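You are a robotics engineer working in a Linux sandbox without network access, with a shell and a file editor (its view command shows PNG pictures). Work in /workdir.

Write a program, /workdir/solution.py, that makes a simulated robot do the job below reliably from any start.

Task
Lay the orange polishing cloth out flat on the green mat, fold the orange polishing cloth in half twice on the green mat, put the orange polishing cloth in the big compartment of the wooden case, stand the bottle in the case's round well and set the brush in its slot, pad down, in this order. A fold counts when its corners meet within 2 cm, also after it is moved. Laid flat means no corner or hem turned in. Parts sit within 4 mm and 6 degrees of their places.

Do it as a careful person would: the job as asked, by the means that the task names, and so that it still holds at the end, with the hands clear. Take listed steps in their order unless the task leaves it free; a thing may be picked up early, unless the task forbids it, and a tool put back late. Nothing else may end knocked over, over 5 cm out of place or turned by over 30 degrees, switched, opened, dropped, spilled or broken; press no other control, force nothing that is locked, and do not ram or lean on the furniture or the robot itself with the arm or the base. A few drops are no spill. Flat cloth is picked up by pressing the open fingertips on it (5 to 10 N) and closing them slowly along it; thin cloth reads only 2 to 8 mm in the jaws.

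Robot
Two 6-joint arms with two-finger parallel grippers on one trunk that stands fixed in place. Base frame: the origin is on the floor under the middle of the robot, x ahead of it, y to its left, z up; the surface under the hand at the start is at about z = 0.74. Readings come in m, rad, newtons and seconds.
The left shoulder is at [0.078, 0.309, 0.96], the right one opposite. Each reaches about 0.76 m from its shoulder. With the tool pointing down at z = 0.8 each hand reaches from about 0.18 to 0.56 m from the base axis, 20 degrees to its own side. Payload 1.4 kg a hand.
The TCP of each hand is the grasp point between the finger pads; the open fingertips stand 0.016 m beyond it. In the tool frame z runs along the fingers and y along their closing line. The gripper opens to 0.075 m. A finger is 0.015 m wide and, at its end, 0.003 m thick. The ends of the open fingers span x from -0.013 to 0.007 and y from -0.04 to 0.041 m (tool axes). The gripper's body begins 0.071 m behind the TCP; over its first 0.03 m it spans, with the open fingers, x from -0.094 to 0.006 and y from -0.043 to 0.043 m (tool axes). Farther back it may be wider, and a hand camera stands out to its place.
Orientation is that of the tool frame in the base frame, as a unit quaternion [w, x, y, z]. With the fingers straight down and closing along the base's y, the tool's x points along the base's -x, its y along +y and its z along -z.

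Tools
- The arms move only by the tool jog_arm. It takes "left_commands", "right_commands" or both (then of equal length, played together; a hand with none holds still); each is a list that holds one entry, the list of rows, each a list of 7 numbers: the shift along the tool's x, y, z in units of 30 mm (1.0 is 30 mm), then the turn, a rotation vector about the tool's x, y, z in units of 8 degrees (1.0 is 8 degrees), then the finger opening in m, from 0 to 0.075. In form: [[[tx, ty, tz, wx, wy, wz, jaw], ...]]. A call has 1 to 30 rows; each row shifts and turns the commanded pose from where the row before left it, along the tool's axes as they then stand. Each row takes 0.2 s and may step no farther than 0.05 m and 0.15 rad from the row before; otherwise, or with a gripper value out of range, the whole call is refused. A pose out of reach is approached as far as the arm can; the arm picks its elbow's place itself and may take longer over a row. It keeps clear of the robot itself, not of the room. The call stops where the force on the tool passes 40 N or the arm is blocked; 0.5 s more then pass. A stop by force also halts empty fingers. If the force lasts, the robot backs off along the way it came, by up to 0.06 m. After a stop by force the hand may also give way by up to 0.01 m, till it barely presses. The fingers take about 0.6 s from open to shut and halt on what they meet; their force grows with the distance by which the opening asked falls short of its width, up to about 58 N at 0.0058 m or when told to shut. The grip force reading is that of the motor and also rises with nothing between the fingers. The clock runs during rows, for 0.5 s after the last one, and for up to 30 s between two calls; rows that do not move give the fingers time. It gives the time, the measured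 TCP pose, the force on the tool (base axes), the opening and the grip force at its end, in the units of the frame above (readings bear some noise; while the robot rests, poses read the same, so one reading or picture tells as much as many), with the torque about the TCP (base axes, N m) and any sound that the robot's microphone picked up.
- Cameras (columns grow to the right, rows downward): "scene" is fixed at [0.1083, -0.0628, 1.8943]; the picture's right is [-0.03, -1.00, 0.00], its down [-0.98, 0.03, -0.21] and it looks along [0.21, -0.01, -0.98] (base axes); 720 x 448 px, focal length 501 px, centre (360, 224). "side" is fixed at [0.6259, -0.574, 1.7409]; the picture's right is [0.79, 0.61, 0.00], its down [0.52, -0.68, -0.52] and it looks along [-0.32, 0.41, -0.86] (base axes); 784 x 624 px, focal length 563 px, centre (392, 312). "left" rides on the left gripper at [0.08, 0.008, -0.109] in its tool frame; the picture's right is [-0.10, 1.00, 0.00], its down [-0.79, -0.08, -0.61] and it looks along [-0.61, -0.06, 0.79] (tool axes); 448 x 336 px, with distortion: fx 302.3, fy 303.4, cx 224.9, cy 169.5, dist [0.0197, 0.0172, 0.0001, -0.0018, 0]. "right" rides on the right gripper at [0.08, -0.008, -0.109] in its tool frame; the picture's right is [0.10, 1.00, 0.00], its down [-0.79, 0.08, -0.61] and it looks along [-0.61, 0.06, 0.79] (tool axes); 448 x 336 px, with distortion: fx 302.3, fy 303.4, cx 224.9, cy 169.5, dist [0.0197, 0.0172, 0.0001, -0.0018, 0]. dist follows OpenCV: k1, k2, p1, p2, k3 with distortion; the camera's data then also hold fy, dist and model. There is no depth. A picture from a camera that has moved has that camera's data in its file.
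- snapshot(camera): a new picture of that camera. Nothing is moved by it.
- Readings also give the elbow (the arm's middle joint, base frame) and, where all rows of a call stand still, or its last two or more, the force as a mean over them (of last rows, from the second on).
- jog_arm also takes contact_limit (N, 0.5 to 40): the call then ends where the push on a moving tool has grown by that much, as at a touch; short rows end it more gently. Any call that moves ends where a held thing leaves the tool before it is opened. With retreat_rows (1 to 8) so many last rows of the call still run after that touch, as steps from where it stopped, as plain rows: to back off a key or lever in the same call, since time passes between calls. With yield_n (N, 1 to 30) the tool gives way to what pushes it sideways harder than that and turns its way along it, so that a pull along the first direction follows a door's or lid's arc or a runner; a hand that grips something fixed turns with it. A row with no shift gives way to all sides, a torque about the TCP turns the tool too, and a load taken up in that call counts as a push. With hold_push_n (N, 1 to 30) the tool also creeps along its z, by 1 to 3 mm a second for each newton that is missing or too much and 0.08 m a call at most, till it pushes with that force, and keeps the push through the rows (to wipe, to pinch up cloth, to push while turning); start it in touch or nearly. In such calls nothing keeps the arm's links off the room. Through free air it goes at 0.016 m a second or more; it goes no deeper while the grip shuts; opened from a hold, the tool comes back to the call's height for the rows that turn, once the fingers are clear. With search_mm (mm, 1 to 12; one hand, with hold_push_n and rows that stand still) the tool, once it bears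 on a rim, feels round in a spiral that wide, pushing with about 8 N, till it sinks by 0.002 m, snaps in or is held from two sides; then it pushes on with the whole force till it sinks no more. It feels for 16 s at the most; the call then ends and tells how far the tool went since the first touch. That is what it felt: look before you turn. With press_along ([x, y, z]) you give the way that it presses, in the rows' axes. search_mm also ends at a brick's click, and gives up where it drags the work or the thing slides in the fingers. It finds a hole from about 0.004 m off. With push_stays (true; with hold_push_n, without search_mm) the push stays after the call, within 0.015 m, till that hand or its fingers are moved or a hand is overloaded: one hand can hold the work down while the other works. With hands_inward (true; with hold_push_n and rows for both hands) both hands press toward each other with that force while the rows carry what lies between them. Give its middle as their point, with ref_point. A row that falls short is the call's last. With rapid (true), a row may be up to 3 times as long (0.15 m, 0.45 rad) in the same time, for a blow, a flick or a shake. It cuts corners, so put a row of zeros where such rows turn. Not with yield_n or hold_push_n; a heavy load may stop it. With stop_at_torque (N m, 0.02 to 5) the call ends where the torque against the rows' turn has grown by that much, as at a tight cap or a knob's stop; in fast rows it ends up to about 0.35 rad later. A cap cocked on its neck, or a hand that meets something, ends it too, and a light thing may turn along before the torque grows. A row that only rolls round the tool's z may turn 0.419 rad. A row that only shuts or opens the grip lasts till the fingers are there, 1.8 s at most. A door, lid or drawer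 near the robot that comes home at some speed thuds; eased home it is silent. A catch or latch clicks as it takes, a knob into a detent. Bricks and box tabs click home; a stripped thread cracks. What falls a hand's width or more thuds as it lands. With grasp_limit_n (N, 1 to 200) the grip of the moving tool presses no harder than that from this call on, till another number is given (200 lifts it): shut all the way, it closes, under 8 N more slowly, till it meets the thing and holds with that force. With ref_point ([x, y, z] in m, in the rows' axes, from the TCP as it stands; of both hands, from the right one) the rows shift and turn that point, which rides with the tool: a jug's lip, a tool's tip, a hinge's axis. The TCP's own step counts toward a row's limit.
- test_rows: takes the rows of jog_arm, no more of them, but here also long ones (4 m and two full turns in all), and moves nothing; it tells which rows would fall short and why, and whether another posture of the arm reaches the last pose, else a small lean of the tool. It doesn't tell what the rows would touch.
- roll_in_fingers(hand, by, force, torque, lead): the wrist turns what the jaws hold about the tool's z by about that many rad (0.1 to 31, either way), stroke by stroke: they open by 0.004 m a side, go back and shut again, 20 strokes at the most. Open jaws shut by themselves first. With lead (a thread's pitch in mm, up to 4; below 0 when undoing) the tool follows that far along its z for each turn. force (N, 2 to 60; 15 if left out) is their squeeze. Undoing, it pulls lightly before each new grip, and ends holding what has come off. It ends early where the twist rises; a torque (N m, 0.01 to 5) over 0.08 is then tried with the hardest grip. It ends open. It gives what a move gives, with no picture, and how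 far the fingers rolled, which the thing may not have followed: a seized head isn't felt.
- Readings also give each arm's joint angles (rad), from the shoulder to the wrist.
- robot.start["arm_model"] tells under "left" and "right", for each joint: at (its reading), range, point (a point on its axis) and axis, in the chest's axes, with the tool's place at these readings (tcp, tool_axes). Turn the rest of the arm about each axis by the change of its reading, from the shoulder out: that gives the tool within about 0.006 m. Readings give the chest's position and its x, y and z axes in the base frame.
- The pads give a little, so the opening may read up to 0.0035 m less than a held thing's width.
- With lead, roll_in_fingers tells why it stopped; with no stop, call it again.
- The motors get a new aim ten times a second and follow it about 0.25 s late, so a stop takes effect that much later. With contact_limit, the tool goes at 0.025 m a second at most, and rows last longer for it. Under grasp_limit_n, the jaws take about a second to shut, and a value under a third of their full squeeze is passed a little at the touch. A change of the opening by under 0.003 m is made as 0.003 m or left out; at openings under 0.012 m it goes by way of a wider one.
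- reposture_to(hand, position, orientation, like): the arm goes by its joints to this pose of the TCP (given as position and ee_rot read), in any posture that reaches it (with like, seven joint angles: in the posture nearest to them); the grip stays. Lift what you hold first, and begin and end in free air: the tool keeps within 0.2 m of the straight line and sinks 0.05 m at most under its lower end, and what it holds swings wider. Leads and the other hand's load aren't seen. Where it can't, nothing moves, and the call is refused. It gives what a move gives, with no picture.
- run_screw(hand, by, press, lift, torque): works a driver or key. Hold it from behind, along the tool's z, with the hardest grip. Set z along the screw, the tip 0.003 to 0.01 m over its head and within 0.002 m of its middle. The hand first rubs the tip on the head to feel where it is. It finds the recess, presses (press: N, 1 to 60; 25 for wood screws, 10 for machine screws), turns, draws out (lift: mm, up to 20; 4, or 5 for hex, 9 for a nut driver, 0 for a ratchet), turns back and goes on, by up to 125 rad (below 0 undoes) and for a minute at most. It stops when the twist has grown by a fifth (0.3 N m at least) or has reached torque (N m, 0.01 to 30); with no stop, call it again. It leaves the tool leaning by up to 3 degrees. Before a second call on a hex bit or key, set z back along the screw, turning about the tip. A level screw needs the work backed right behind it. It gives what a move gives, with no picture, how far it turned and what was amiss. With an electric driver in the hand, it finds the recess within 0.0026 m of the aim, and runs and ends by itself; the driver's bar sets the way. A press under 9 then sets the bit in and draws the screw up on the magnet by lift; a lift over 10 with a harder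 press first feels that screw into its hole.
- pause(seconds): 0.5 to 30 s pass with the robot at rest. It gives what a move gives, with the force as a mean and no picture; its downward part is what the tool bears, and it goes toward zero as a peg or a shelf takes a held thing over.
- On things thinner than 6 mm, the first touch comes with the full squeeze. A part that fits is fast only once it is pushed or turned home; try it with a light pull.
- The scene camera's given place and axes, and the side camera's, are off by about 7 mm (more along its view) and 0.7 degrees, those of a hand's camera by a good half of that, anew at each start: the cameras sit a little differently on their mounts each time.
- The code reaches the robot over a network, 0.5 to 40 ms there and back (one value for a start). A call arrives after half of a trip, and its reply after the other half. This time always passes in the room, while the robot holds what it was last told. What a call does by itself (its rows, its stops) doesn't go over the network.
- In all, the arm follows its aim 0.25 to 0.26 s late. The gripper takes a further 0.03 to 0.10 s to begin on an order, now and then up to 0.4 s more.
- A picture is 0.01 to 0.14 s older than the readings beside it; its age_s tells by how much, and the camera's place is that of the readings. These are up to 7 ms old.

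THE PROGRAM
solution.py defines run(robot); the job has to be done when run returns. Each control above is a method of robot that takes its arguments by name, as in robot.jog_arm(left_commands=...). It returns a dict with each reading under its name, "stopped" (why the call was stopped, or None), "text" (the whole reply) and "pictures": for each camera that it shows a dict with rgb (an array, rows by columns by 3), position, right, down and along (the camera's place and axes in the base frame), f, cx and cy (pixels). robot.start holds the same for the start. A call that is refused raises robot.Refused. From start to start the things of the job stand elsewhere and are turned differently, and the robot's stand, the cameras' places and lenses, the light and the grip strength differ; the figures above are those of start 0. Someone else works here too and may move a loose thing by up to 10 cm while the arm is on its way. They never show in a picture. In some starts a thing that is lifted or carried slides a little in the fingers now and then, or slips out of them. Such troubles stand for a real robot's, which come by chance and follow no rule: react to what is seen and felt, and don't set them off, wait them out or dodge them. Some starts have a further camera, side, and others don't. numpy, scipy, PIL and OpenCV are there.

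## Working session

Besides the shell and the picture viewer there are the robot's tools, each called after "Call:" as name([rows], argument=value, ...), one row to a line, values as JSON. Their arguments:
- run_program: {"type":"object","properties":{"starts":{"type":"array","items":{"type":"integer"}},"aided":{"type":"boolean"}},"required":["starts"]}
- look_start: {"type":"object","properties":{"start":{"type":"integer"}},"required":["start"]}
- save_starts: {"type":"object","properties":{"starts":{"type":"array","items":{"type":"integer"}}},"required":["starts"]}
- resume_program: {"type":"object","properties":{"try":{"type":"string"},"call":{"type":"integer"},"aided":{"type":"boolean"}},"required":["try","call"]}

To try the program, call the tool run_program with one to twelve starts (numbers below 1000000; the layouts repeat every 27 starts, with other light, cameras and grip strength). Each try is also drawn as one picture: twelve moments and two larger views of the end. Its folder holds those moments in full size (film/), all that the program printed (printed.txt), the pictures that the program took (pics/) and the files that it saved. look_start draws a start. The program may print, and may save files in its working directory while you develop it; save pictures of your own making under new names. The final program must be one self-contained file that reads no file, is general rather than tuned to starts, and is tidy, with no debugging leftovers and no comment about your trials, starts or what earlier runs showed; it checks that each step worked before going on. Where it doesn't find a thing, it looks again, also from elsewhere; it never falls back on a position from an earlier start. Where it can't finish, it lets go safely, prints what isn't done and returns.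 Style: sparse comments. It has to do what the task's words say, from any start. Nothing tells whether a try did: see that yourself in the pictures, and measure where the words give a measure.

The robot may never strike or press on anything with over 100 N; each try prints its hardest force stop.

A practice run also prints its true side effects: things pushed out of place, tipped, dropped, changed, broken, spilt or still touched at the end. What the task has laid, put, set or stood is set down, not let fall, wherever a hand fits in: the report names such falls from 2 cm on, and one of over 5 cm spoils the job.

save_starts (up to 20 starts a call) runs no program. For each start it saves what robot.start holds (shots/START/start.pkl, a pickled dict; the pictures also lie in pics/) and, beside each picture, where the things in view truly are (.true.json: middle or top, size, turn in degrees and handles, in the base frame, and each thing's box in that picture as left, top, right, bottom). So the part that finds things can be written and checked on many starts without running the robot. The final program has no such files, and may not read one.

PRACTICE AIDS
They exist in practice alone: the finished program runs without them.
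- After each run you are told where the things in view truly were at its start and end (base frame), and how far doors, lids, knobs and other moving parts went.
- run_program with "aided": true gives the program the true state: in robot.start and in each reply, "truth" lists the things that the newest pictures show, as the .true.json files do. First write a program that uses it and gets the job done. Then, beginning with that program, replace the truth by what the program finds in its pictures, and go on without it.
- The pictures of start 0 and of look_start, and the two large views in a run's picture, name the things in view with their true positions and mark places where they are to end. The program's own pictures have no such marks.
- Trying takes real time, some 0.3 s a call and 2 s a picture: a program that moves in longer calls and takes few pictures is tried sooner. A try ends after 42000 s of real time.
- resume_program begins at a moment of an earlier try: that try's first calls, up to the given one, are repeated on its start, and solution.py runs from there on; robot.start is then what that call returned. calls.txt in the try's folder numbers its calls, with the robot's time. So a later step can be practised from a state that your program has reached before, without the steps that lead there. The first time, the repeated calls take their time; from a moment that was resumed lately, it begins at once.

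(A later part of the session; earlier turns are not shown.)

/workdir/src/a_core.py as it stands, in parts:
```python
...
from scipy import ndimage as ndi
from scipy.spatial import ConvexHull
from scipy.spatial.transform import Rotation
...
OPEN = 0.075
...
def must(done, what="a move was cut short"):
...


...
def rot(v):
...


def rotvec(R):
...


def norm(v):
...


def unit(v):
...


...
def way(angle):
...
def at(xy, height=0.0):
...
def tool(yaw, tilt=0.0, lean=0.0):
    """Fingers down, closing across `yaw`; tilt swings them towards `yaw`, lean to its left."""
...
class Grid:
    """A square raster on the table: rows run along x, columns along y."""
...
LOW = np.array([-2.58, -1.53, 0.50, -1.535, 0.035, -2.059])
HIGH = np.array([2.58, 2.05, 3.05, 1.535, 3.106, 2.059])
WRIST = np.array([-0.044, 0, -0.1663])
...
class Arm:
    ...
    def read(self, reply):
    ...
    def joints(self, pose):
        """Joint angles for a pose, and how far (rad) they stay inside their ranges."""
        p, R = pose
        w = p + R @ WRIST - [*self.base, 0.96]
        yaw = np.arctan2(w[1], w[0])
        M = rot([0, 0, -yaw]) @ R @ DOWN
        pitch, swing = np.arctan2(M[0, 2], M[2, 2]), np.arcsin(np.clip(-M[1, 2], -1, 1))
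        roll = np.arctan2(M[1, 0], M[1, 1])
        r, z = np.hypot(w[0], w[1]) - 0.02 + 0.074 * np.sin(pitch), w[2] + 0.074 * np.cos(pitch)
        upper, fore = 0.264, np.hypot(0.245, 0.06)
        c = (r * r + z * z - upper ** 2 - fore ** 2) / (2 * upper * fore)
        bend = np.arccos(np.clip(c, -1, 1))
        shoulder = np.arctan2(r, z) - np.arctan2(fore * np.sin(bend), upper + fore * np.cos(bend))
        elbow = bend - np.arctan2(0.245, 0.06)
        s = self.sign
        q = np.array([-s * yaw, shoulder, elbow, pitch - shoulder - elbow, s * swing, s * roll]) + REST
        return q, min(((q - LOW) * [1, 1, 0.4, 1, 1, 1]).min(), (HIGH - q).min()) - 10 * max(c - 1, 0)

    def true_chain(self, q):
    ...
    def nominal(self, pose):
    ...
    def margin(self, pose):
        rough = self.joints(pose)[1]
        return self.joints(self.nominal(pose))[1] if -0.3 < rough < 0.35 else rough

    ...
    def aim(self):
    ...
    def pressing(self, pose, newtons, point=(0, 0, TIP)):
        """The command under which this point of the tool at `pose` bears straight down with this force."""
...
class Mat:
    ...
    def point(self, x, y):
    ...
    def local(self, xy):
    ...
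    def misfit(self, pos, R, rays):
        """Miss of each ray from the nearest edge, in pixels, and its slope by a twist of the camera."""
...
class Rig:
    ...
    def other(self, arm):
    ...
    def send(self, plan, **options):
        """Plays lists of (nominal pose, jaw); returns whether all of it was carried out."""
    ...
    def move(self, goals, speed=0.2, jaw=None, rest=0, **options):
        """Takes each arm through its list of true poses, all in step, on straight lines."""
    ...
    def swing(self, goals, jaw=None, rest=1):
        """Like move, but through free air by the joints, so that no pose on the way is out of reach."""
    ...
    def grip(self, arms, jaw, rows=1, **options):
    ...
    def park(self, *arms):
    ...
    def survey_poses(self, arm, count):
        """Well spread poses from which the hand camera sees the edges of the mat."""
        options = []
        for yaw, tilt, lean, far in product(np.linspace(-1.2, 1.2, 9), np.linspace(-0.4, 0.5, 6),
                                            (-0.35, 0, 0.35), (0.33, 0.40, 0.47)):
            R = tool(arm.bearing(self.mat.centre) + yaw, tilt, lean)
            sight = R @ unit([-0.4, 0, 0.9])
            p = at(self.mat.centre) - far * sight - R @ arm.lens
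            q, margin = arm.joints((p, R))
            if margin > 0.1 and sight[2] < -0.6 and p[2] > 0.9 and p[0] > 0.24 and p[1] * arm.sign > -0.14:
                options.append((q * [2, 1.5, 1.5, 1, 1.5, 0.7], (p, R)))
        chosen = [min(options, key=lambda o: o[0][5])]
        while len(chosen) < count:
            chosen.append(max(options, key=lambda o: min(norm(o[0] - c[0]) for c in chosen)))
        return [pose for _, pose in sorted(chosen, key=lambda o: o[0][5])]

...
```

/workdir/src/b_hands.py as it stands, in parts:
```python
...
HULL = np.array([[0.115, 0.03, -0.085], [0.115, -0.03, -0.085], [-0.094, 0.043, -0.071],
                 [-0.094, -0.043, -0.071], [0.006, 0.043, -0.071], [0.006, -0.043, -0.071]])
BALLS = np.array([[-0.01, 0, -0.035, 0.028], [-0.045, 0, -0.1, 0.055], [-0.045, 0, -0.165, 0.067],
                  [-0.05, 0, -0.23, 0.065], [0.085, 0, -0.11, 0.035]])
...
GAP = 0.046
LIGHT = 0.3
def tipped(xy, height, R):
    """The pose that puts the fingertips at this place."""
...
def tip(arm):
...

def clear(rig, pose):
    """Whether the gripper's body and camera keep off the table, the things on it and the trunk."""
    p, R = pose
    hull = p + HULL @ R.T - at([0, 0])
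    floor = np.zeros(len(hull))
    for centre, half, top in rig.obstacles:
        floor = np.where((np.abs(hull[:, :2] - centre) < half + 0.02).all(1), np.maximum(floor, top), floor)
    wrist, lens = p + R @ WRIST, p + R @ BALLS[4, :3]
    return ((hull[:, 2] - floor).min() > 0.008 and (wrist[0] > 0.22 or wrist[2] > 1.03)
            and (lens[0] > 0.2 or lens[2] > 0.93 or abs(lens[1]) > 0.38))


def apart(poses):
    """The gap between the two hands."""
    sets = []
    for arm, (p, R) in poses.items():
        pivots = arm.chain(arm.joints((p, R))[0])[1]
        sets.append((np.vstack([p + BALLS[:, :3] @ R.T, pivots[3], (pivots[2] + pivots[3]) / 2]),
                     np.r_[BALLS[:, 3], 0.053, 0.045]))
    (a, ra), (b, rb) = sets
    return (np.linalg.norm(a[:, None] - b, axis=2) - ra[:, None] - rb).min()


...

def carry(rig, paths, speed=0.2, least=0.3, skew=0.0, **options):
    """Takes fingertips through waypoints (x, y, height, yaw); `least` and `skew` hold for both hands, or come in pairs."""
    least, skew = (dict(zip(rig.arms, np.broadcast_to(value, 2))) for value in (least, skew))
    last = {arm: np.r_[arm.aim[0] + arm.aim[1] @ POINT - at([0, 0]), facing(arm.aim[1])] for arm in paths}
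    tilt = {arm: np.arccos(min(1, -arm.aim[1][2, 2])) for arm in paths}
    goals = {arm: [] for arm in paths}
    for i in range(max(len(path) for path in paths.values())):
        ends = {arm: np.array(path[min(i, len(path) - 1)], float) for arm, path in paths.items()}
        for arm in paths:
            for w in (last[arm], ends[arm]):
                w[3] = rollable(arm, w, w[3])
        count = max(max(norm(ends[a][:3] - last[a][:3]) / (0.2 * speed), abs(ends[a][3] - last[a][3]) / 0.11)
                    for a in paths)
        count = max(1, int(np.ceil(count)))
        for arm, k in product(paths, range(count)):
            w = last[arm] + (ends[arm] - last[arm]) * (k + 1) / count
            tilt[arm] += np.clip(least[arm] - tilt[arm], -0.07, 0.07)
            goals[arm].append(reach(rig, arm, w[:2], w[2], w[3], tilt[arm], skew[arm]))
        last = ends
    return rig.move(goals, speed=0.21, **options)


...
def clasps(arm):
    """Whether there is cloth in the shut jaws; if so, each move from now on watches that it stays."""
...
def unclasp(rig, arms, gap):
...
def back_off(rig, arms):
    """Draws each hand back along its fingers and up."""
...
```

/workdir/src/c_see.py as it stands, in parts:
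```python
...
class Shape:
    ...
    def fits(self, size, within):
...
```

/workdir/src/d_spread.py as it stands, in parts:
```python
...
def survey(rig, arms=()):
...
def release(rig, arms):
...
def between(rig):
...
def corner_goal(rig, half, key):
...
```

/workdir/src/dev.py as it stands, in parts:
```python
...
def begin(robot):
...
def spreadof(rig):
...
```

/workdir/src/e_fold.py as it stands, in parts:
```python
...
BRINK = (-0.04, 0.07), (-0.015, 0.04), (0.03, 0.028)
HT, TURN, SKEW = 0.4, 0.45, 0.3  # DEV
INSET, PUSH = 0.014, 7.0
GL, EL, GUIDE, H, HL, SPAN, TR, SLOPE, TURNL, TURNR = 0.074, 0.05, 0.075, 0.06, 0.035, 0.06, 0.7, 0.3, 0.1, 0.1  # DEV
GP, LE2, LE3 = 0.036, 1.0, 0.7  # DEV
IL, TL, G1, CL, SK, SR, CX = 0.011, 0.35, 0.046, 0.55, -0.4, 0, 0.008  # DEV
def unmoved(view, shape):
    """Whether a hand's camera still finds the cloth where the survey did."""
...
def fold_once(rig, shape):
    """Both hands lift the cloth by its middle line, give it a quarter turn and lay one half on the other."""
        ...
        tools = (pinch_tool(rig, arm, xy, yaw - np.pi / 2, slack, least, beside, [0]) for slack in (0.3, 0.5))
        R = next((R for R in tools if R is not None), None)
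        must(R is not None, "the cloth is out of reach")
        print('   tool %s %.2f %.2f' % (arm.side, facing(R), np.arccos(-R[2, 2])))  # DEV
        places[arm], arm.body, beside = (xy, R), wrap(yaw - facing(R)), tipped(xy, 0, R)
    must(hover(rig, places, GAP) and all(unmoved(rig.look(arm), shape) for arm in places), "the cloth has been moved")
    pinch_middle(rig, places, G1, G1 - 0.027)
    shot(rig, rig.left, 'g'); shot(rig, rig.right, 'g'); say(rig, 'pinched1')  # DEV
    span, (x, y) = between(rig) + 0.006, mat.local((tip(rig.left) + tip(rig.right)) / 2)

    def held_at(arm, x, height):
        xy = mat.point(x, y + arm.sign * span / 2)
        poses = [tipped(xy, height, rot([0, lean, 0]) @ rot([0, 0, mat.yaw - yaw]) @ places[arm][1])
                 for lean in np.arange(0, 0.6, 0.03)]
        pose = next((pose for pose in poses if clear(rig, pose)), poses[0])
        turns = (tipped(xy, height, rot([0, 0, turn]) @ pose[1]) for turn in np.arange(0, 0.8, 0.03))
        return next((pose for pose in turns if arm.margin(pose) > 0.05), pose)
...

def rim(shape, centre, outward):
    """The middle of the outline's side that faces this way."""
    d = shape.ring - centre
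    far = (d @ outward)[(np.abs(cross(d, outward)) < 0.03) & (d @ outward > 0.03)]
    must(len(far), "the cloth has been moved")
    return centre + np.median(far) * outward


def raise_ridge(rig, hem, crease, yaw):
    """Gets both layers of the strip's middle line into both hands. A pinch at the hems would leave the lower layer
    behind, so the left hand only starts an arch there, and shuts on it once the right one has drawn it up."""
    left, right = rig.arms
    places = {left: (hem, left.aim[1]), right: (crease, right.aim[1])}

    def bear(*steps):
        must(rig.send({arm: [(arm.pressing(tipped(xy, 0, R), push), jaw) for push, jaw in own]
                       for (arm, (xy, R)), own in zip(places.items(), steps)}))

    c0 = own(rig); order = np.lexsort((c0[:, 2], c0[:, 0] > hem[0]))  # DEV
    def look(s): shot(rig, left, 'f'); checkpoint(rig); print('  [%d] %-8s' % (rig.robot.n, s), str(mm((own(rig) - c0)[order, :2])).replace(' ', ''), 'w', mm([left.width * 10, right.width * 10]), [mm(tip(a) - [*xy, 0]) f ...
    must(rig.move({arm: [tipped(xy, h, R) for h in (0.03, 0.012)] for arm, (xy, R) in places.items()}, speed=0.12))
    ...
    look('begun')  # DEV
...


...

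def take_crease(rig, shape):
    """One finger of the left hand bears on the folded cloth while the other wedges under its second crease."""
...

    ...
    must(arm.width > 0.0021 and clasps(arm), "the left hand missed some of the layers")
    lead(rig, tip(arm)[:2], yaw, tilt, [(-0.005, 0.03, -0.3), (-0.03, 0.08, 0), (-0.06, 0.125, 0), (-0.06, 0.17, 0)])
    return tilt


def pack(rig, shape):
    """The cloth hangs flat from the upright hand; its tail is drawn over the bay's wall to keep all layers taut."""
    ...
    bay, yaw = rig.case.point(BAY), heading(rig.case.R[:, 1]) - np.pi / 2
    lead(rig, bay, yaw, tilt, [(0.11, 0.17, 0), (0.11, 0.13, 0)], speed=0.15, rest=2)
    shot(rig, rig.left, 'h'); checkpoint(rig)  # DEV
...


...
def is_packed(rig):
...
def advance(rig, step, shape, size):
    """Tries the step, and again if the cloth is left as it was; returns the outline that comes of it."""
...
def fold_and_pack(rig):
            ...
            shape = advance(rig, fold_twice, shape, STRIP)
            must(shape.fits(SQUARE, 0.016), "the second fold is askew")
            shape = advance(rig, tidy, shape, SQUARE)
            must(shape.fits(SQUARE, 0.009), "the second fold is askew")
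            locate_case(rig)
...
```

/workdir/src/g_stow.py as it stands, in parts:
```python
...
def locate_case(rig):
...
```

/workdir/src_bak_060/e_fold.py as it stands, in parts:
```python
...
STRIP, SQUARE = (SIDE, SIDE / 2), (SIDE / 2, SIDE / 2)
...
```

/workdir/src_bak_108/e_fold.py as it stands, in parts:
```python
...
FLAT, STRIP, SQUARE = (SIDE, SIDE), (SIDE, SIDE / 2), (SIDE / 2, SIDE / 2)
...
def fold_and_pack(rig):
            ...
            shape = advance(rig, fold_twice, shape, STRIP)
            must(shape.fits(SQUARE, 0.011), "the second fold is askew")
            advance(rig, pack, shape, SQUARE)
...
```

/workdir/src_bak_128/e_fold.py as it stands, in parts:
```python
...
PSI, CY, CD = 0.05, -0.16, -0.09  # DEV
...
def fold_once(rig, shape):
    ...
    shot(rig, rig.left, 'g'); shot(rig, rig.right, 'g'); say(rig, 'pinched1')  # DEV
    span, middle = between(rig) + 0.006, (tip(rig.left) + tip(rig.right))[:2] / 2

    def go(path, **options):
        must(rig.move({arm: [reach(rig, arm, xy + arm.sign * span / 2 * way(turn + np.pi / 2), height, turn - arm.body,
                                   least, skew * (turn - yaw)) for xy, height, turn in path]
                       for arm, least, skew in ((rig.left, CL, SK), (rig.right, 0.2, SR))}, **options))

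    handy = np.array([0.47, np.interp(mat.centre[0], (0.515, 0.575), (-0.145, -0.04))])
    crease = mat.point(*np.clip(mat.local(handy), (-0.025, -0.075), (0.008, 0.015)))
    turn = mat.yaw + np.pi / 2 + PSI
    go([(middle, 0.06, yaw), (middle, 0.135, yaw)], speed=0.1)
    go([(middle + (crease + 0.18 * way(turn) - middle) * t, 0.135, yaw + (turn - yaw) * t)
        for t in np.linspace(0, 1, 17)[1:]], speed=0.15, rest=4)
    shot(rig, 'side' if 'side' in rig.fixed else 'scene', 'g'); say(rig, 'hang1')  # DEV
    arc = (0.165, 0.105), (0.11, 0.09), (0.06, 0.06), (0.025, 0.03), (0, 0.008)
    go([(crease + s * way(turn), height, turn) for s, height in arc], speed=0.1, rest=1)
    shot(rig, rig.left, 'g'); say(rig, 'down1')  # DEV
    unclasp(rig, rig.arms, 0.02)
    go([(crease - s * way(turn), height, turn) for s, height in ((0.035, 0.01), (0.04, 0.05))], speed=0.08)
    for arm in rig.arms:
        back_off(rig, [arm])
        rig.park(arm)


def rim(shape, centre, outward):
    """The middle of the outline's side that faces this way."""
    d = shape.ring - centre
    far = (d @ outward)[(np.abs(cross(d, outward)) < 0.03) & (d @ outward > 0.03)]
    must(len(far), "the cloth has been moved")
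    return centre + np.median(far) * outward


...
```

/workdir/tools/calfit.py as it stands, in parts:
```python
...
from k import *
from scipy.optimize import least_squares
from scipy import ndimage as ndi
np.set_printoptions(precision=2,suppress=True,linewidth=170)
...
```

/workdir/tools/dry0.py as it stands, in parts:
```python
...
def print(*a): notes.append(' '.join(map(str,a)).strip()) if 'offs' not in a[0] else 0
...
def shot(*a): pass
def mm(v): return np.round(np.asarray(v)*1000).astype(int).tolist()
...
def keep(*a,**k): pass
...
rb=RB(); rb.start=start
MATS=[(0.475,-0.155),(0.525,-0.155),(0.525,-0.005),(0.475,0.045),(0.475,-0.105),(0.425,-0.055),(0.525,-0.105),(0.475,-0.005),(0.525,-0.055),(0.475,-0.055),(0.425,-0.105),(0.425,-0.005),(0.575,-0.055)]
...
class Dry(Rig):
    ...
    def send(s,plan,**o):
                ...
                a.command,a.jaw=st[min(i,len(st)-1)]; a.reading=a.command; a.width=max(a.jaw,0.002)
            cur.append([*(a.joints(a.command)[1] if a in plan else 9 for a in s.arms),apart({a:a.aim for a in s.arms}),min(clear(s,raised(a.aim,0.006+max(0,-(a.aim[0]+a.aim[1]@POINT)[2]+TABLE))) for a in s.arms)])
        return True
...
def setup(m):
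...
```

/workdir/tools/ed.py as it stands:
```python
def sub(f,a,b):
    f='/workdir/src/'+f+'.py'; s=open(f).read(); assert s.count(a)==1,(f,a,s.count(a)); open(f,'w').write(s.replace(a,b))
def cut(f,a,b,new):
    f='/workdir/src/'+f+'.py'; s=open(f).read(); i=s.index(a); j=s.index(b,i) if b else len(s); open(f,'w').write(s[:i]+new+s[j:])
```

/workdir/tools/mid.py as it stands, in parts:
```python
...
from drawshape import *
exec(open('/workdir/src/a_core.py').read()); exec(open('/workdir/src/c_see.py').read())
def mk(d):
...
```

```bash
cd /workdir && cat > /tmp/e.py <<'EOF'
exec(open('tools/ed.py').read())
A,B,E='src/a_core.py','src/b_hands.py','src/e_fold.py'
sub(A,'''"""Joint angles for a pose, and how far (rad) they stay inside their ranges."""''','''"""Joint angles for a pose, and how far each stays inside its range."""''')
sub(A,'''        return q, min(((q - LOW) * [1, 1, 0.4, 1, 1, 1]).min(), (HIGH - q).min()) - 10 * max(c - 1, 0)
''','''        slack = q - LOW
        slack[2] = 1.07 * (0.966 - c)
        return q, np.minimum(slack, HIGH - q)
''')
sub(A,'''        rough = self.joints(pose)[1]
        return self.joints(self.nominal(pose))[1] if -0.3 < rough < 0.35 else rough''','''        rough = self.joints(pose)[1].min()
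        return self.joints(self.nominal(pose))[1].min() if -0.2 < rough < 0.35 else rough''')
sub(A,'''            q, margin = arm.joints((p, R))
            if margin > 0.1 and''','''            q, slack = arm.joints((p, R))
            if slack.min() > 0.1 and''')
sub(A,'''from scipy.spatial import ConvexHull''','''from scipy.optimize import least_squares
from scipy.spatial import ConvexHull''')
cut(B,'def clear(rig, pose):','def apart(poses):','''def clearance(rig, pose):
    """How far the gripper's body and camera keep off the table, the things on it and the trunk."""
    p, R = pose
    hull = p + HULL @ R.T - at([0, 0])
    gaps = hull[:, 2]
    for centre, half, top in rig.obstacles:
        gaps = np.minimum(gaps, np.maximum((np.abs(hull[:, :2] - centre) - half).max(1) - 0.012, hull[:, 2] - top))
    wrist, lens = p + R @ WRIST, p + R @ BALLS[4, :3]
    return np.array([gaps.min() - 0.008, max(wrist[0] - 0.22, wrist[2] - 1.03),
                     max(lens[0] - 0.2, lens[2] - 0.93, abs(lens[1]) - 0.38)])


def clear(rig, pose):
    return clearance(rig, pose).min() > 0


''')
sub(B,'''def carry(rig, paths''','''def nearest(rig, arm, xy, height, R, beside=None):
    """Fingertips at this place, the tool turned from R no more than joints, trunk and the other hand's pose demand."""
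    ideal = tipped(xy, height, R)
    shift, turned = arm.nominal(ideal)[0] - ideal[0], arm.nominal(ideal)[1]

    def misses(change):
        pose = tipped(xy, height, rot(change) @ R)
        room = apart({arm: pose, rig.other(arm): beside}) - 0.02 if beside else 0
        slack = arm.joints((pose[0] + shift, rot(change) @ turned))[1] - 0.12
        return np.r_[change * [1, 1, 1.5], 15 * np.minimum(np.r_[slack, 6 * clearance(rig, pose), 6 * room], 0)]

    return tipped(xy, height, rot(least_squares(misses, np.zeros(3), xtol=1e-3).x) @ R)


def carry(rig, paths''')

cut(E,'    span, (x, y) = between(rig) + 0.006','def rim(shape','''    span, middle = between(rig) + 0.006, (tip(rig.left) + tip(rig.right))[:2] / 2

    def go(*path, **options):
        goals = {arm: [] for arm in rig.arms}
        for xy, height, course in path:
            pose = None
            for arm in (rig.right, rig.left):
                pose = nearest(rig, arm, xy + arm.sign * span / 2 * way(course + np.pi / 2), height,
                               rot([0, 0, course - yaw]) @ places[arm][1], pose)
                goals[arm].append(pose)
        must(rig.move(goals, **options))

    x, y = np.clip(mat.local([0.46, CY]), (-0.015, -0.03), (0.01, 0.135))
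    pivot, leftward = mat.point(x - BEND, y - 0.11 - RUN), mat.yaw + np.pi / 2
    brink, crease = mat.point(rig.edge, y - 0.11 - RUN - BEND), mat.point(x, y)
    go((middle, 0.06, yaw), (middle, 0.15, yaw), speed=0.1)
    go(*[(xy, 0.15, mat.yaw) for xy in np.linspace(middle, brink - 0.045 * way(mat.yaw), 9)[1:]], rest=2)
    shot(rig, 'side' if 'side' in rig.fixed else 'scene', 'g'); say(rig, 'hang1')  # DEV
    go(*[(brink + s * way(mat.yaw), height, mat.yaw) for s, height in BRINK],
       *[(pivot + BEND * way(course - np.pi / 2) + TRAIL * way(course), HB, course)
         for course in np.linspace(mat.yaw, leftward, 14)],
       (crease - 0.02 * way(leftward), 0.022, leftward), (crease, 0.008, leftward), speed=0.12, rest=1)
    shot(rig, rig.right, 'g'); say(rig, 'down1')  # DEV
    unclasp(rig, rig.arms, 0.02)
    go((crease + 0.03 * way(leftward), 0.01, leftward), (crease + 0.035 * way(leftward), 0.05, leftward), speed=0.08)
    for arm in rig.arms:
        back_off(rig, [arm])
        rig.park(arm)


''')
cut(E,'def raise_ridge','def take_crease','''def raise_ridge(rig, places, yaw):
    """Gets both layers of the strip's middle line into both hands. A pinch at the hems would leave the lower layer
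    behind, so the right hand only starts an arch there, and shuts on it once the left one has drawn it up."""
    left, right = rig.arms
    crease, hem = places[left][0], places[right][0]

    def bear(*steps):
        must(rig.send({arm: [(arm.pressing(tipped(xy, 0, R), push), jaw) for push, jaw in own]
                       for (arm, (xy, R)), own in zip(places.items(), steps)}))

    c0 = own(rig); order = np.lexsort((c0[:, 2], c0[:, 0] > hem[0]))  # DEV
    def look(s): shot(rig, right, 'f'); checkpoint(rig); print('  [%d] %-8s' % (rig.robot.n, s), str(mm((own(rig) - c0)[order, :2])).replace(' ', ''), 'w', mm([left.width * 10, right.width * 10]), [mm(tip(a) - [*xy, 0]) for a, (xy, R) in places.items()])  # DEV
    must(rig.move({arm: [tipped(xy, h, R) for h in (0.03, 0.012)] for arm, (xy, R) in places.items()}, speed=0.12))
    bear([(push, GAP) for push in (0, 2, 5, 7)], [(push, GL) for push in (0, 3, 6, 9)])
    bear([(7, jaw) for jaw in np.linspace(GAP, 0.014, 7)[1:]] + [(LIGHT, jaw) for jaw in (0.014, 0.014, 0.014, 0.007, 0)],
         [(9, jaw) for jaw in np.linspace(GL, EL, 7)[1:]])
    look('begun')  # DEV
    rig.move({arm: tipped(xy, HL, R) for arm, (xy, R) in places.items()}, speed=0.08)
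    must(clasps(left), "the pinch missed the cloth")
    rig.grip([right], OPEN, 3)
    must(rig.move({left: nearest(rig, left, crease, H, tool(yaw - np.pi / 2, TR))}, speed=0.08))
    must(rig.move({right: tipped(crease + SPAN * unit(hem - crease), HL, tool(yaw + np.pi / 2, 0.65))}, speed=0.08))
    look('lift'); print('   apart', mm(apart({a: a.aim for a in rig.arms})))  # DEV
    rig.grip([right], 0, 10)
    look('shut')  # DEV
    must(clasps(right), "the right hand missed the arch")


def fold_twice(rig, shape):
    """The right hand gets hold of the middle of the strip, lifts it and lays half on half."""
    left, right = rig.arms
    centre, yaw, _ = shape.misfit(STRIP)
    across = way(yaw + np.pi / 2)

    def place(arm, shape):
        xy = rim(shape, centre, arm.sign * across) - arm.sign * (INSET if arm is right else IC) * across
        tools = [tool(yaw - arm.sign * np.pi / 2, tilt) for tilt in np.arange(0.6, 0.29, -0.02)]
        return xy, next((R for R in tools if clear(rig, tipped(xy, 0, R))), tools[-1])

    places = {arm: place(arm, shape) for arm in rig.arms}
    must(all(arm.margin(tipped(xy, 0, R)) > 0.02 for arm, (xy, R) in places.items()), "the cloth is out of reach")
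    left.jaw, right.jaw = GAP, GL
    must(rig.swing({arm: tipped(xy, 0.04, R) for arm, (xy, R) in places.items()}))
    for arm in rig.arms:
        view = rig.look(arm)
        keep(rig, 'f', [view])  # DEV
        must(unmoved(view, shape), "the cloth has been moved")
        places[arm] = place(arm, Shape([view], Grid(places[arm][0], 0.06, 0.0005)))
    raise_ridge(rig, places, yaw)
    unclasp(rig, [left], 0.03)
    must(rig.move({left: [tipped(places[left][0] + s * across, height, left.aim[1])
                          for s, height in ((0.03, 0.075), (0.06, 0.12))]}, speed=0.1))
    rig.park(left)
    say(rig, 'arch')  # DEV
    lay_square(rig, yaw)


def lead(rig, arm, origin, yaw, tilt, path, speed=0.1, rest=0):
    """Takes a hand, a crease along `yaw` in its jaws, through (shift to the left, height, lean)."""
    poses = [nearest(rig, arm, origin + s * way(yaw + np.pi / 2), height, tool(yaw, tilt, lean))
             for s, height, lean in path]
    must(rig.move({arm: poses}, speed=speed, rest=rest))


def lay_square(rig, yaw):
    mat, arm = rig.mat, rig.right

    def go(*path, **options):
        must(rig.move({arm: [nearest(rig, arm, xy, height, tool(course + np.pi / 2, HT, lean))
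                             for xy, height, course, lean in path]}, **options))

    last = mat.yaw + TURN
    crease = mat.point(-0.05, np.clip(SY - mat.centre[1], -0.07, 0.08)) + 0.05 * way(last)
    pivot = crease - (0.11 + RUN2) * way(last) + BEND2 * way(last + np.pi / 2)
    brink = mat.point(rig.edge, mat.local(pivot)[1] - BEND2)
    go((tip(arm), 0.08, yaw, 0), (tip(arm), 0.15, yaw, 0), speed=0.1)
    go(*[(xy, 0.15, mat.yaw, 0) for xy in np.linspace(tip(arm)[:2], brink - 0.045 * way(mat.yaw), 5)[1:]], rest=2)
    shot(rig, arm, 'f'); say(rig, 'hang2')  # DEV
    go(*[(brink + s * way(mat.yaw), height, mat.yaw, 0.5) for s, height in BRINK],
       *[(pivot + BEND2 * way(course - np.pi / 2) + TRAIL2 * way(course), HB2, course, LE2)
         for course in np.linspace(mat.yaw, last, 7)],
       (crease, 0.016, last, LE2), speed=0.1, rest=1)
    shot(rig, arm, 'f'); say(rig, 'down2')  # DEV
    unclasp(rig, [arm], 0.022)
    go((crease + 0.03 * way(last), 0.018, last, LE2), (crease + 0.04 * way(last), 0.06, last, 0.3), speed=0.08)


''')
s=open(E).read()
s=s.replace('lead(rig, tip(arm)[:2]','lead(rig, arm, tip(arm)[:2]').replace('lead(rig, bay','lead(rig, rig.left, bay')
s=s.replace('''HT, TURN, SKEW = 0.4, 0.45, 0.3  # DEV''','''HT, TURN, CY, SY, IC = 0.4, 0.8, 0.01, -0.05, 0.011  # DEV
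BEND, RUN, TRAIL, HB, BEND2, RUN2, TRAIL2, HB2 = 0.14, 0.02, 0.095, 0.045, 0.08, 0.02, 0.1, 0.035  # DEV''')
s=s.replace('0.036, 1.0, 0.7','0.036, 0.7, 0.7')
s=s.replace('''            must(shape.fits(SQUARE, 0.016), "the second fold is askew")
            shape = advance(rig, tidy, shape, SQUARE)
            must(shape.fits(SQUARE, 0.009)''','''            must(shape.fits(SQUARE, 0.011)''')
open(E,'w').write(s)
EOF
python3 /tmp/e.py && cat > tools/dry3.py <<'EOF'
exec(open('/workdir/tools/dry0.py').read())
def Shape(*a,**k): return last[-1]
def checkpoint(*a): pass
def own(r): return np.zeros((4,3))
rb.n=0
for a in sys.argv[1:]: exec(a)
class Sh(Sh):
    def __init__(s,c,yaw,size): super().__init__(c,yaw,size); s.size=np.array(size)
    def box(s): return {k:s.c+rot([0,0,s.yaw])[:2,:2]@(np.array(k)*s.size/2) for k in ((1, 1), (-1, 1), (-1, -1), (1, -1))},0
_n=nearest; dev={'left':0,'right':0}; devs=[]
def nearest(rig,arm,xy,h,R,*a,**k):
    p=_n(rig,arm,xy,h,R,*a,**k); dev[arm.side]=max(dev[arm.side],norm(rotvec(p[1]@R.T))); return p
_s=say
def say(rig,w):
    if cur: devs.append('%.1f,%.1f'%(dev['left'],dev['right']))
    dev.update(left=0,right=0); _s(rig,w)
for m in sorted(MATS):
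    rig=setup(np.array(m)); rig.edge=-0.185; devs.clear()
    fold_once(rig,Sh(corner_goal(rig,0,(0,0)),0,FLAT)); say(rig,'e1'); release(rig,rig.arms); cur.clear()
    x,y=np.clip(rig.mat.local([0.46, CY]), (-0.015, -0.03), (0.01, 0.135))
    fold_twice(rig,Sh(rig.mat.point(x,y-0.05),0,STRIP)); say(rig,'e2'); c=tip(rig.right)[:2]-0.09*way(TURN); release(rig,rig.arms); cur.clear()
    pack(rig,Sh(c,TURN,SQUARE)); say(rig,'pk')
    builtins.print(m,' '.join('%s %s%s%s%s'%(w.strip()[:2],v,' %.2f'%min(a,b)+'LR'[int(b<a)] if min(a,b)<0.08 else '','/%d'%(1000*c) if c<0.015 else '','' if d else '!') for (w,a,b,c,d),v in zip(log,devs)),[n for n in notes if 'MUST' in n and 'layers' not in n])
EOF
sed -i 's/a.joints(a.command)\[1\] if/a.joints(a.command)[1].min() if/; s/min(clear(s,raised(a.aim,0.006+max(0,-(a.aim\[0\]+a.aim\[1\]@POINT)\[2\]+TABLE))) for a in s.arms)/min(clearance(s,raised(a.aim,0.006+max(0,-(a.aim[0]+a.aim[1]@POINT)[2]+TABLE))).min()>-0.005 for a in s.arms)/' tools/dry0.py; time python3 tools/dry3.py
```

```text
Traceback (most recent call last):
  File "/tmp/e.py", line 3, in <module>
    sub(A,'''"""Joint angles for a pose, and how far (rad) they stay inside their ranges."""''','''"""Joint angles for a pose, and how far each stays inside its range."""''')
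    ~~~^^^^^^^^^^^^^^^^^^^^^^^^^^^^^^^^^^^^^^^^^^^^^^^^^^^^^^^^^^^^^^^^^^^^^^^^^^^^^^^^^^^^^^^^^^^^^^^^^^^^^^^^^^^^^^^^^^^^^^^^^^^^^^^^^^^^^^^^^^^^^^^^^^^^^^^^^^^^^^^^^^^^^^^
  File "<string>", line 2, in sub
FileNotFoundError: [Errno 2] No such file or directory: '/workdir/src/src/a_core.py.py'
Traceback (most recent call last):
  File "/workdir/tools/dry3.py", line 10, in <module>
    rig=setup(np.array(m)); rig.edge=-0.185
  File "<string>", line 40, in setup
  File "<string>", line 567, in park
  File "<string>", line 541, in swing
  File "<string>", line 29, in send
  File "<string>", line 29, in <genexpr>
NameError: name 'clearance' is not defined

real	0m0.532s
user	0m0.637s
sys	0m0.029s
```

```bash
cd /workdir && cat tools/ed.py; sed -i "s#^A,B,E=.*#A,B,E='a_core','b_hands','e_fold'#; s#open(E)#open('src/e_fold.py')#; s#open(E,'w')#open('src/e_fold.py','w')#" /tmp/e.py && python3 /tmp/e.py && cat > tools/dry3.py <<'EOF'
exec(open('/workdir/tools/dry0.py').read())
def Shape(*a,**k): return last[-1]
def checkpoint(*a): pass
def own(r): return np.zeros((4,3))
rb.n=0
for a in sys.argv[1:]: exec(a)
class Sh(Sh):
    def __init__(s,c,yaw,size): super().__init__(c,yaw,size); s.size=np.array(size)
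    def box(s): return {k:s.c+rot([0,0,s.yaw])[:2,:2]@(np.array(k)*s.size/2) for k in ((1, 1), (-1, 1), (-1, -1), (1, -1))},0
_n=nearest; dev={'left':0,'right':0}; devs=[]
def nearest(rig,arm,xy,h,R,*a,**k):
    p=_n(rig,arm,xy,h,R,*a,**k); dev[arm.side]=max(dev[arm.side],norm(rotvec(p[1]@R.T))); return p
_s=say
def say(rig,w):
    if cur: devs.append('%.1f,%.1f'%(dev['left'],dev['right']))
    dev.update(left=0,right=0); _s(rig,w)
for m in sorted(MATS):
    rig=setup(np.array(m)); rig.edge=-0.185; devs.clear()
    fold_once(rig,Sh(corner_goal(rig,0,(0,0)),0,FLAT)); say(rig,'e1'); release(rig,rig.arms); cur.clear()
    x,y=np.clip(rig.mat.local([0.46, CY]), (-0.015, -0.03), (0.01, 0.135))
    fold_twice(rig,Sh(rig.mat.point(x,y-0.05),0,STRIP)); say(rig,'e2'); c=tip(rig.right)[:2]-0.09*way(TURN); release(rig,rig.arms); cur.clear()
    pack(rig,Sh(c,TURN,SQUARE)); say(rig,'pk')
    builtins.print(m,' '.join('%s %s%s%s%s'%(w.strip()[:2],v,' %.2f'%min(a,b)+'LR'[int(b<a)] if min(a,b)<0.08 else '','/%d'%(1000*c) if c<0.015 else '','' if d else '!') for (w,a,b,c,d),v in zip(log,devs)),[n for n in notes if 'MUST' in n and 'layers' not in n])
EOF
time python3 tools/dry3.py
```

```text
def sub(f,a,b):
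    f='/workdir/src/'+f+'.py'; s=open(f).read(); assert s.count(a)==1,(f,a,s.count(a)); open(f,'w').write(s.replace(a,b))
def cut(f,a,b,new):
    f='/workdir/src/'+f+'.py'; s=open(f).read(); i=s.index(a); j=s.index(b,i) if b else len(s); open(f,'w').write(s[:i]+new+s[j:])
(0.425, -0.105) pi 0.0,0.0 ha 0.0,0.0 do 0.1,0.4! e1 0.1,0.5 ar 0.0,0.0 ha 0.0,0.0 do 0.0,0.5 e2 0.0,0.6 sh 0.0,0.0 pk 0.1,0.0 []
(0.425, -0.055) pi 0.0,0.0 ha 0.0,0.0 do 0.1,0.4! e1 0.0,0.5 ar 0.0,0.0 ha 0.0,0.0 do 0.0,0.5 e2 0.0,0.6 sh 0.0,0.0 pk 0.1,0.0 []
(0.425, -0.005) pi 0.0,0.0 ha 0.0,0.0 do 0.1,0.4! e1 0.0,0.5 ar 0.0,0.0! ha 0.0,0.0 do 0.0,0.5 e2 0.0,0.6 sh 0.0,0.0 pk 0.1,0.0 []
(0.475, -0.155) pi 0.0,0.0 ha 0.0,0.0 do 0.2,0.5 e1 0.1,0.5 ar 0.0,0.0 ha 0.0,0.0 do 0.0,0.6 e2 0.0,0.7 sh 0.0,0.0 pk 0.0,0.0 []
(0.475, -0.105) pi 0.0,0.0 ha 0.0,0.0 do 0.1,0.5 e1 0.1,0.6 ar 0.0,0.0 ha 0.0,0.0 do 0.0,0.6 e2 0.0,0.7 sh 0.0,0.0 pk 0.0,0.0 []
(0.475, -0.055) pi 0.0,0.0 ha 0.0,0.0 do 0.1,0.5 e1 0.0,0.6 ar 0.0,0.0 ha 0.0,0.0 do 0.0,0.6 e2 0.0,0.7 sh 0.0,0.0 pk 0.0,0.0 []
(0.475, -0.005) pi 0.0,0.0 ha 0.0,0.0 do 0.1,0.5 e1 0.0,0.6 ar 0.0,0.0! ha 0.0,0.0 do 0.0,0.6 e2 0.0,0.7 sh 0.0,0.0 pk 0.0,0.0 []
(0.475, 0.045) pi 0.0,0.0 ha 0.0,0.0 do 0.1,0.5 e1 0.0,0.6 ar 0.0,0.0 ha 0.0,0.0 do 0.0,0.7 e2 0.0,0.8 sh 0.0,0.0 pk 0.0,0.0 []
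(0.525, -0.155) pi 0.0,0.0 ha 0.1,0.0 do 0.3,0.6 e1 0.0,0.7 ar 0.0,0.0 ha 0.0,0.0 do 0.0,0.7 e2 0.0,0.9 sh 0.0,0.0! pk 0.0,0.0! []
(0.525, -0.105) pi 0.0,0.0 ha 0.1,0.0 do 0.2,0.7 e1 0.0,0.8 ar 0.0,0.0 ha 0.0,0.0 do 0.0,0.8 e2 0.0,0.9 sh 0.0,0.0! pk 0.0,0.0! []
(0.525, -0.055) pi 0.0,0.0 ha 0.0,0.0 do 0.2,0.7 e1 0.0,0.8 ar 0.0,0.0 ha 0.0,0.0 do 0.0,0.8 e2 0.0,0.9 sh 0.0,0.0 pk 0.0,0.0 []
(0.525, -0.005) pi 0.0,0.0 ha 0.0,0.0 do 0.2,0.7 e1 0.0,0.8 ar 0.0,0.0 ha 0.0,0.0 do 0.0,0.8 e2 0.0,0.9 sh 0.0,0.0 pk 0.0,0.0 []
(0.575, -0.055) pi 0.0,0.0 ha 0.1,0.1 do 0.3,0.9 e1 0.1,1.0 ar 0.0,0.0 -0.16L ha 0.0,0.2 do 0.0,1.0 e2 0.0,1.1 sh 0.0,0.0! pk 0.0,0.0 ['MUST the cloth is out of reach']
real	0m29.505s
user	0m29.578s
sys	0m0.076s
```

```bash
cd /workdir && cat > src/exp57.py <<'EOF'
def main(robot):
    global LIMIT
    LIMIT = 3000
    rig = begin(robot)
    locate_case(rig); rig.park()
    shape = survey(rig)
    if shape.fits(FLAT, 0.02):
        shape = advance(rig, fold_once, shape, FLAT)
    if shape.fits(STRIP, 0.02):
        shape = advance(rig, fold_twice, shape, STRIP)
    if shape.fits(SQUARE, 0.02):
        advance(rig, pack, shape, SQUARE)
        say(rig, 'PACKED %s %s' % (is_packed(rig), spreadof(rig)))
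EOF
python3 tools/build.py ALL exp57 @128_start0:107 @128_start1:107 @128_start8:137 @128_start5:236; cat tools/last.sh; sed -n 1,40p tools/fp.py
```

```text
#!/bin/bash
# last.sh n labels cols W: logs and hand pictures of the newest n runs
cd /workdir; i=0; for d in $(ls -d runs/* | tail -$1); do echo $d; cut -c1-200 $d/log.txt | grep -v "${SKIP:-zzzz}"; CROP=${CROP:-0} python3 tools/raw.py $d $2 $3 $4 && cp view/t.png view/p$i.png; i=$((i+1)); done
python3 - $1 ${PER:-1} <<'P'
import cv2,numpy as np,sys
n,per=int(sys.argv[1]),int(sys.argv[2])
ims=[cv2.imread('view/p%d.png'%i) for i in range(n)]
h=max(i.shape[0] for i in ims)
if per>1: ims=[np.pad(i,((0,h-i.shape[0]),(0,0),(0,0))) for i in ims]
while len(ims)%per: ims.append(ims[0]*0)
cv2.imwrite('view/t.png',np.vstack([np.hstack(ims[i:i+per]) for i in range(0,len(ims),per)]))
P
import sys; sys.path.insert(0,'/workdir/tools')
from lib import *
import os
# fp.py labels cols W run:lo:hi ... : hand pictures and plan views with the true corners
labs,cols,W=sys.argv[1].split(','),int(sys.argv[2]),int(sys.argv[3]); Hh=W*3//4; ims=[]
C=[(255,0,0),(255,255,255),(0,0,0),(255,0,255)]
for a in sys.argv[4:]:
    d,*rg=a.split(':'); lo,hi=map(int,rg) if rg else (0,9999)
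    for dd in sorted(glob.glob('/workdir/runs/%s'%d)):
      for r in recs(dd,*labs):
        if not lo<=r['n']<=hi: continue
        vs=[mk(v) for v in r['views']]
        if vs[0].rgb.shape[0]==336:
            im=cv2.resize(vs[0].rgb,(W,Hh),interpolation=cv2.INTER_AREA if W<448 else cv2.INTER_CUBIC); P=vs[0].project(r['own'])*W/448
        else:
            c=np.array(r['truth']['orange polishing cloth']['centre']); v=min(vs,key=lambda v:norm(c-v.pos)/v.K[0,0])
            k=W/(float(os.environ.get('S',0.3))*v.K[0,0]/norm(c-v.pos)); u=v.project(c[None])[0]
            M=np.array([[k,0,W/2-k*u[0]],[0,k,Hh/2-k*u[1]]]); im=cv2.warpAffine(v.rgb,M,(W,Hh),flags=cv2.INTER_CUBIC); P=v.project(r['own'])@M[:,:2].T+M[:,2]
        im=im[...,::-1].copy()
        for p,c in zip(P,C): cv2.circle(im,tuple(int(x) for x in np.clip(p,-999,999)),2,c,-1)
        cv2.putText(im,'%s %d'%(r['run'],r['n']),(3,12),0,0.4,(255,255,255),1); ims.append(im)
      while len(ims)%int(os.environ.get('G',cols)): ims.append(ims[0]*0)
sheet(ims,cols)
```

Call:
resume_program(try="128_start0", call=107, aided=true)

```text
start 0: the program ran to its end; ended at 324 s after 95 calls; force stops 0; side effects: none; picture: runs/129_start0/film.png
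truly, at the start (base frame, m): orange polishing cloth middle [0.447, -0.444, 0.756], its own corners [[0.411, -0.342, 0.741], [0.452, -0.416, 0.741], [0.53, -0.51, 0.741], [0.487, -0.414, 0.741]], 26% lying open; green mat top [0.475, -0.155, 0.74], turned -90.0 degrees; big compartment of the wooden case top [0.435, 0.198, 0.75], turned -90.0 degrees; cleaner bottle middle [0.5, 0.435, 0.789], turned -43.0 degrees; record brush middle [0.399, 0.332, 0.76], turned -81.0 degrees; cleaning job tray middle [0.435, 0.21, 0.747], turned -90.0 degrees; wooden case middle [0.435, 0.168, 0.758], turned -90.0 degrees
truly, at the end (base frame, m): orange polishing cloth middle [0.413, -0.067, 0.743], its own corners [[0.42, -0.146, 0.745], [0.411, -0.145, 0.741], [0.395, -0.154, 0.742], [0.392, -0.148, 0.749]], 29% lying open; green mat top [0.475, -0.155, 0.74], turned -90.0 degrees; big compartment of the wooden case top [0.435, 0.198, 0.75], turned -90.0 degrees; cleaner bottle middle [0.5, 0.435, 0.789], turned -43.0 degrees; record brush middle [0.399, 0.332, 0.76], turned -81.0 degrees; wooden case middle [0.435, 0.168, 0.758], turned -90.0 degrees; cleaning job tray middle [0.435, 0.21, 0.747], turned -90.0 degrees
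truly, parts that move: channel one fader slides from 0 (shut) to 70 (open) mm: 0 at the start, 0 to 0 on the way, 0 at the end; channel two fader slides from 0 (shut) to 70 (open) mm: 8 at the start, 8 to 8 on the way, 8 at the end; channel three fader slides from 0 (shut) to 70 (open) mm: 4 at the start, 4 to 4 on the way, 4 at the end; channel four fader slides from 0 (shut) to 70 (open) mm: 0 at the start, 0 to 0 on the way, 0 at the end; channel five fader slides from 0 (shut) to 70 (open) mm: 8 at the start, 8 to 8 on the way, 8 at the end
```

```bash
cd /workdir; d=$(ls -d runs/* | tail -1); echo $d; cat $d/log.txt | cut -c1-200
```

```text
runs/129_start0
   tool left -1.58 0.35
   tool right -1.58 0.05
   unmoved 387
[124 201s] pinched1 open 0.86 top 25 [[-113,168,2],[-118,-85,1],[100,-88,6],[102,160,1]] w [19, 19]
[127 206s] hang1 open 0.07 top 168 [[-233,-15,41],[-235,-268,42],[-224,-267,40],[-231,-20,48]] w [19, 19]
[130 217s] down1 open 0.42 top 33 [[-109,25,3],[140,53,6],[139,57,1],[-112,37,1]] w [15, 19]
[140 230s] fold_once [88, 6, 68] open 0.51 top 14 [[-113,30,6],[140,53,6],[139,57,1],[-112,38,3]] w [255, 251]
   spread 254/254 extents [258, 133] yaw 0.44
   unmoved 411
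  [147] begun    [[13,2],[15,5],[-11,-1],[-12,1]] w [19, 486] [[0, 12, 2], [-1, -7, 2]]
  [152] lift     [[8,19],[14,22],[-16,13],[-20,14]] w [19, 749] [[0, 1, 57], [-4, 17, 34]]
   apart 19
  [154] shut     [[16,17],[31,14],[-22,12],[-35,12]] w [19, 19] [[0, 1, 57], [-3, 17, 35]]
[157 257s] arch open 0.39 top 70 [[-82,43,3],[105,65,6],[117,69,1],[-96,55,8]] w [296, 19]
[160 261s] hang2 open 0.09 top 173 [[-243,-26,40],[-221,-21,39],[-236,-27,23],[-244,-20,24]] w [296, 19]
[163 269s] down2 open 0.24 top 36 [[-61,15,3],[-58,16,1],[-73,6,2],[-76,11,9]] w [296, 19]
[170 279s] fold_twice [96, 61, 9] open 0.28 top 28 [[-61,15,4],[-58,16,1],[-73,6,2],[-76,11,9]] w [239, 251]
   spread 19/20 extents [144, 128] yaw 0.76
[175 288s] shut tilt 0.35 open 0.28 top 28 [[-51,16,4],[-58,16,1],[-73,6,2],[-76,12,9]] w [15, 251]
  setback pack the left hand missed some of the layers
[180 293s] pack [92, 112, 11] open 0.28 top 28 [[-51,16,5],[-58,16,1],[-73,6,2],[-76,12,9]] w [243, 251]
   spread 25/26 extents [145, 129] yaw 0.78
[185 302s] shut tilt 0.30 open 0.28 top 27 [[-52,12,5],[-62,12,1],[-77,4,2],[-80,10,9]] w [15, 251]
  setback pack the left hand missed some of the layers
[190 308s] pack [90, 113, 11] open 0.29 top 27 [[-52,13,5],[-62,12,1],[-77,4,2],[-80,10,9]] w [255, 251]
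   spread 28/28 extents [145, 132] yaw 0.74
[195 317s] shut tilt 0.35 open 0.28 top 26 [[-55,9,5],[-64,10,1],[-80,1,2],[-83,7,9]] w [15, 251]
  setback pack the left hand missed some of the layers
[200 322s] pack [91, 114, 11] open 0.29 top 26 [[-55,9,5],[-64,10,1],[-80,1,2],[-83,7,9]] w [255, 251]
   spread 28/28 extents [146, 132] yaw 0.71
   bay 28/28 42 [173, 99] [108, 270]
[202 324s] PACKED False 28/28 open 0.29 top 26 [[-55,9,5],[-64,10,1],[-80,1,2],[-83,7,9]] w [749, 251]
```

```bash
cd /workdir && S=0.4 G=1 python3 tools/fp.py g,f,h,survey 5 320 129_start0:110:181
```

```text
(no output)
```

View /workdir/view/t.png

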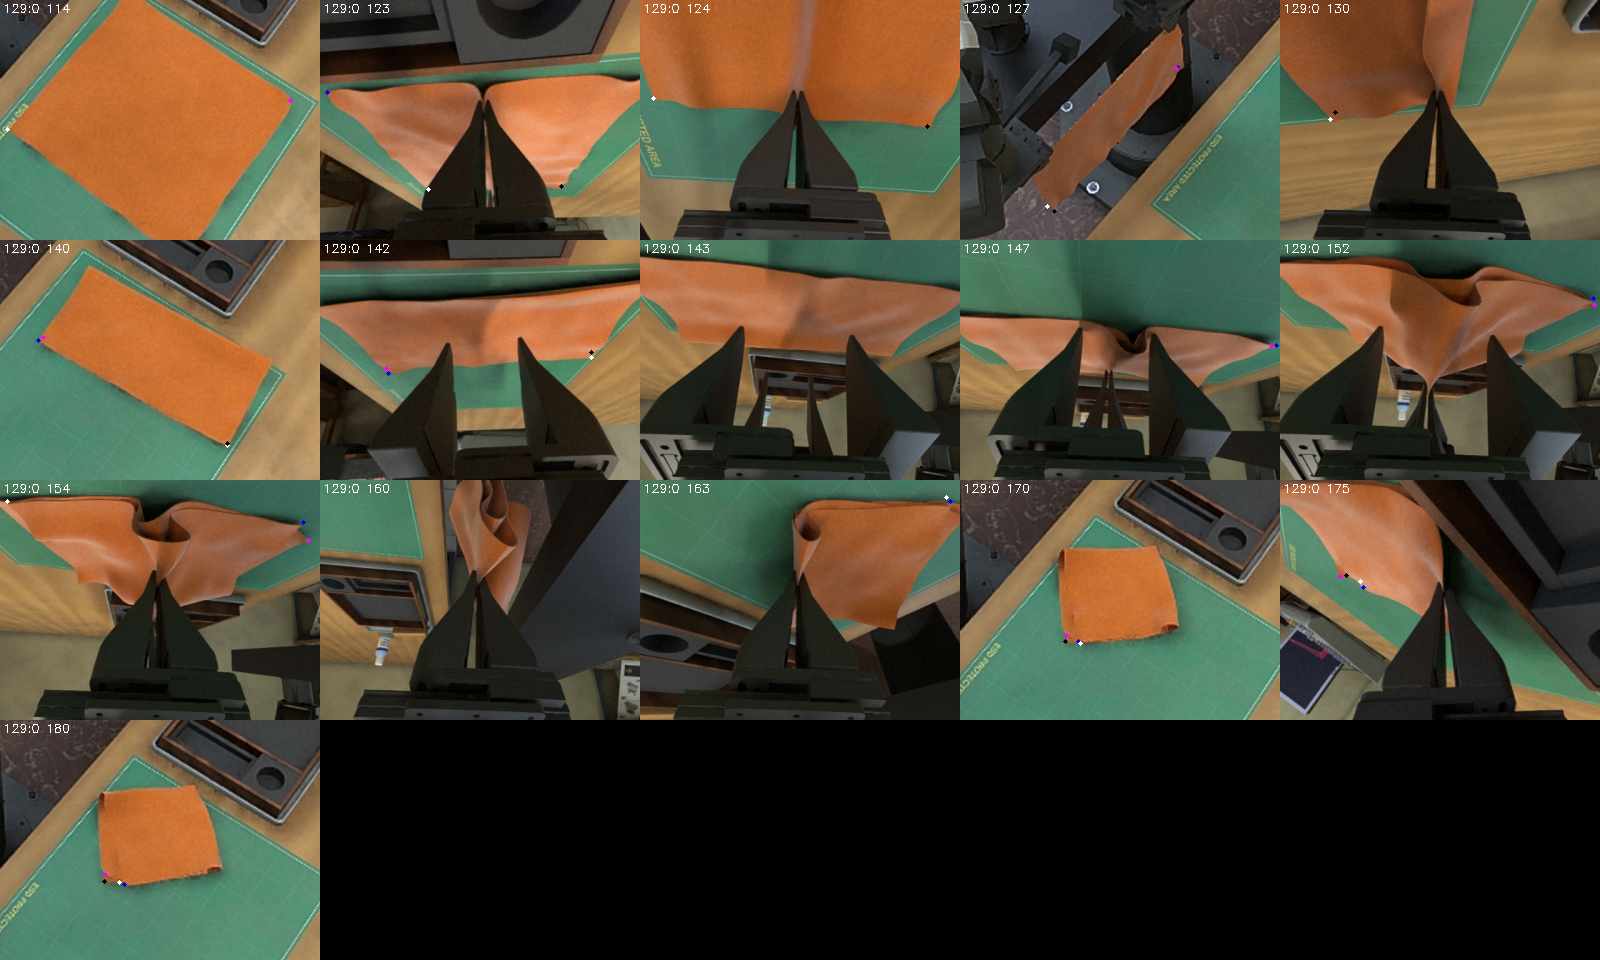

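```bash
cd /workdir && cat > /tmp/e.py <<'EOF'
exec(open('tools/ed.py').read())
E='e_fold'
sub(E,'''    must(rig.move({right: tipped(crease + SPAN * unit(hem - crease), HL, tool(yaw + np.pi / 2, 0.65))}, speed=0.08))''',
'''    must(rig.move({right: [tipped(crease + SPAN * unit(hem - crease), height, tool(yaw + np.pi / 2, 0.65))
                           for height in (HL, HS)]}, speed=0.08))''')
sub(E,'''HT, TURN, CY, SY, IC = 0.4, 0.8, 0.01, -0.05, 0.011''','''HT, TURN, CY, SY, IC, HS = 0.4, 0.8, 0.0, -0.05, 0.011, 0.02''')
sub(E,'''mat.local([0.46, CY]), (-0.015, -0.03), (0.01, 0.135))''','''mat.local([0.45, CY]), (-0.024, -0.05), (0.0, 0.12))''')
EOF
python3 /tmp/e.py; sed -i 's/\[0.46, CY\]), (-0.015, -0.03), (0.01, 0.135))/[0.45, CY]), (-0.024, -0.05), (0.0, 0.12))/; s/rig.mat.point(x,y-0.05)/rig.mat.point(x+0.012,y-0.03)/' tools/dry3.py
python3 tools/build.py ALL exp57 @129_start0:140 @128_start1:107 @128_start8:137 @128_start5:236
```

```text
(no output)
```

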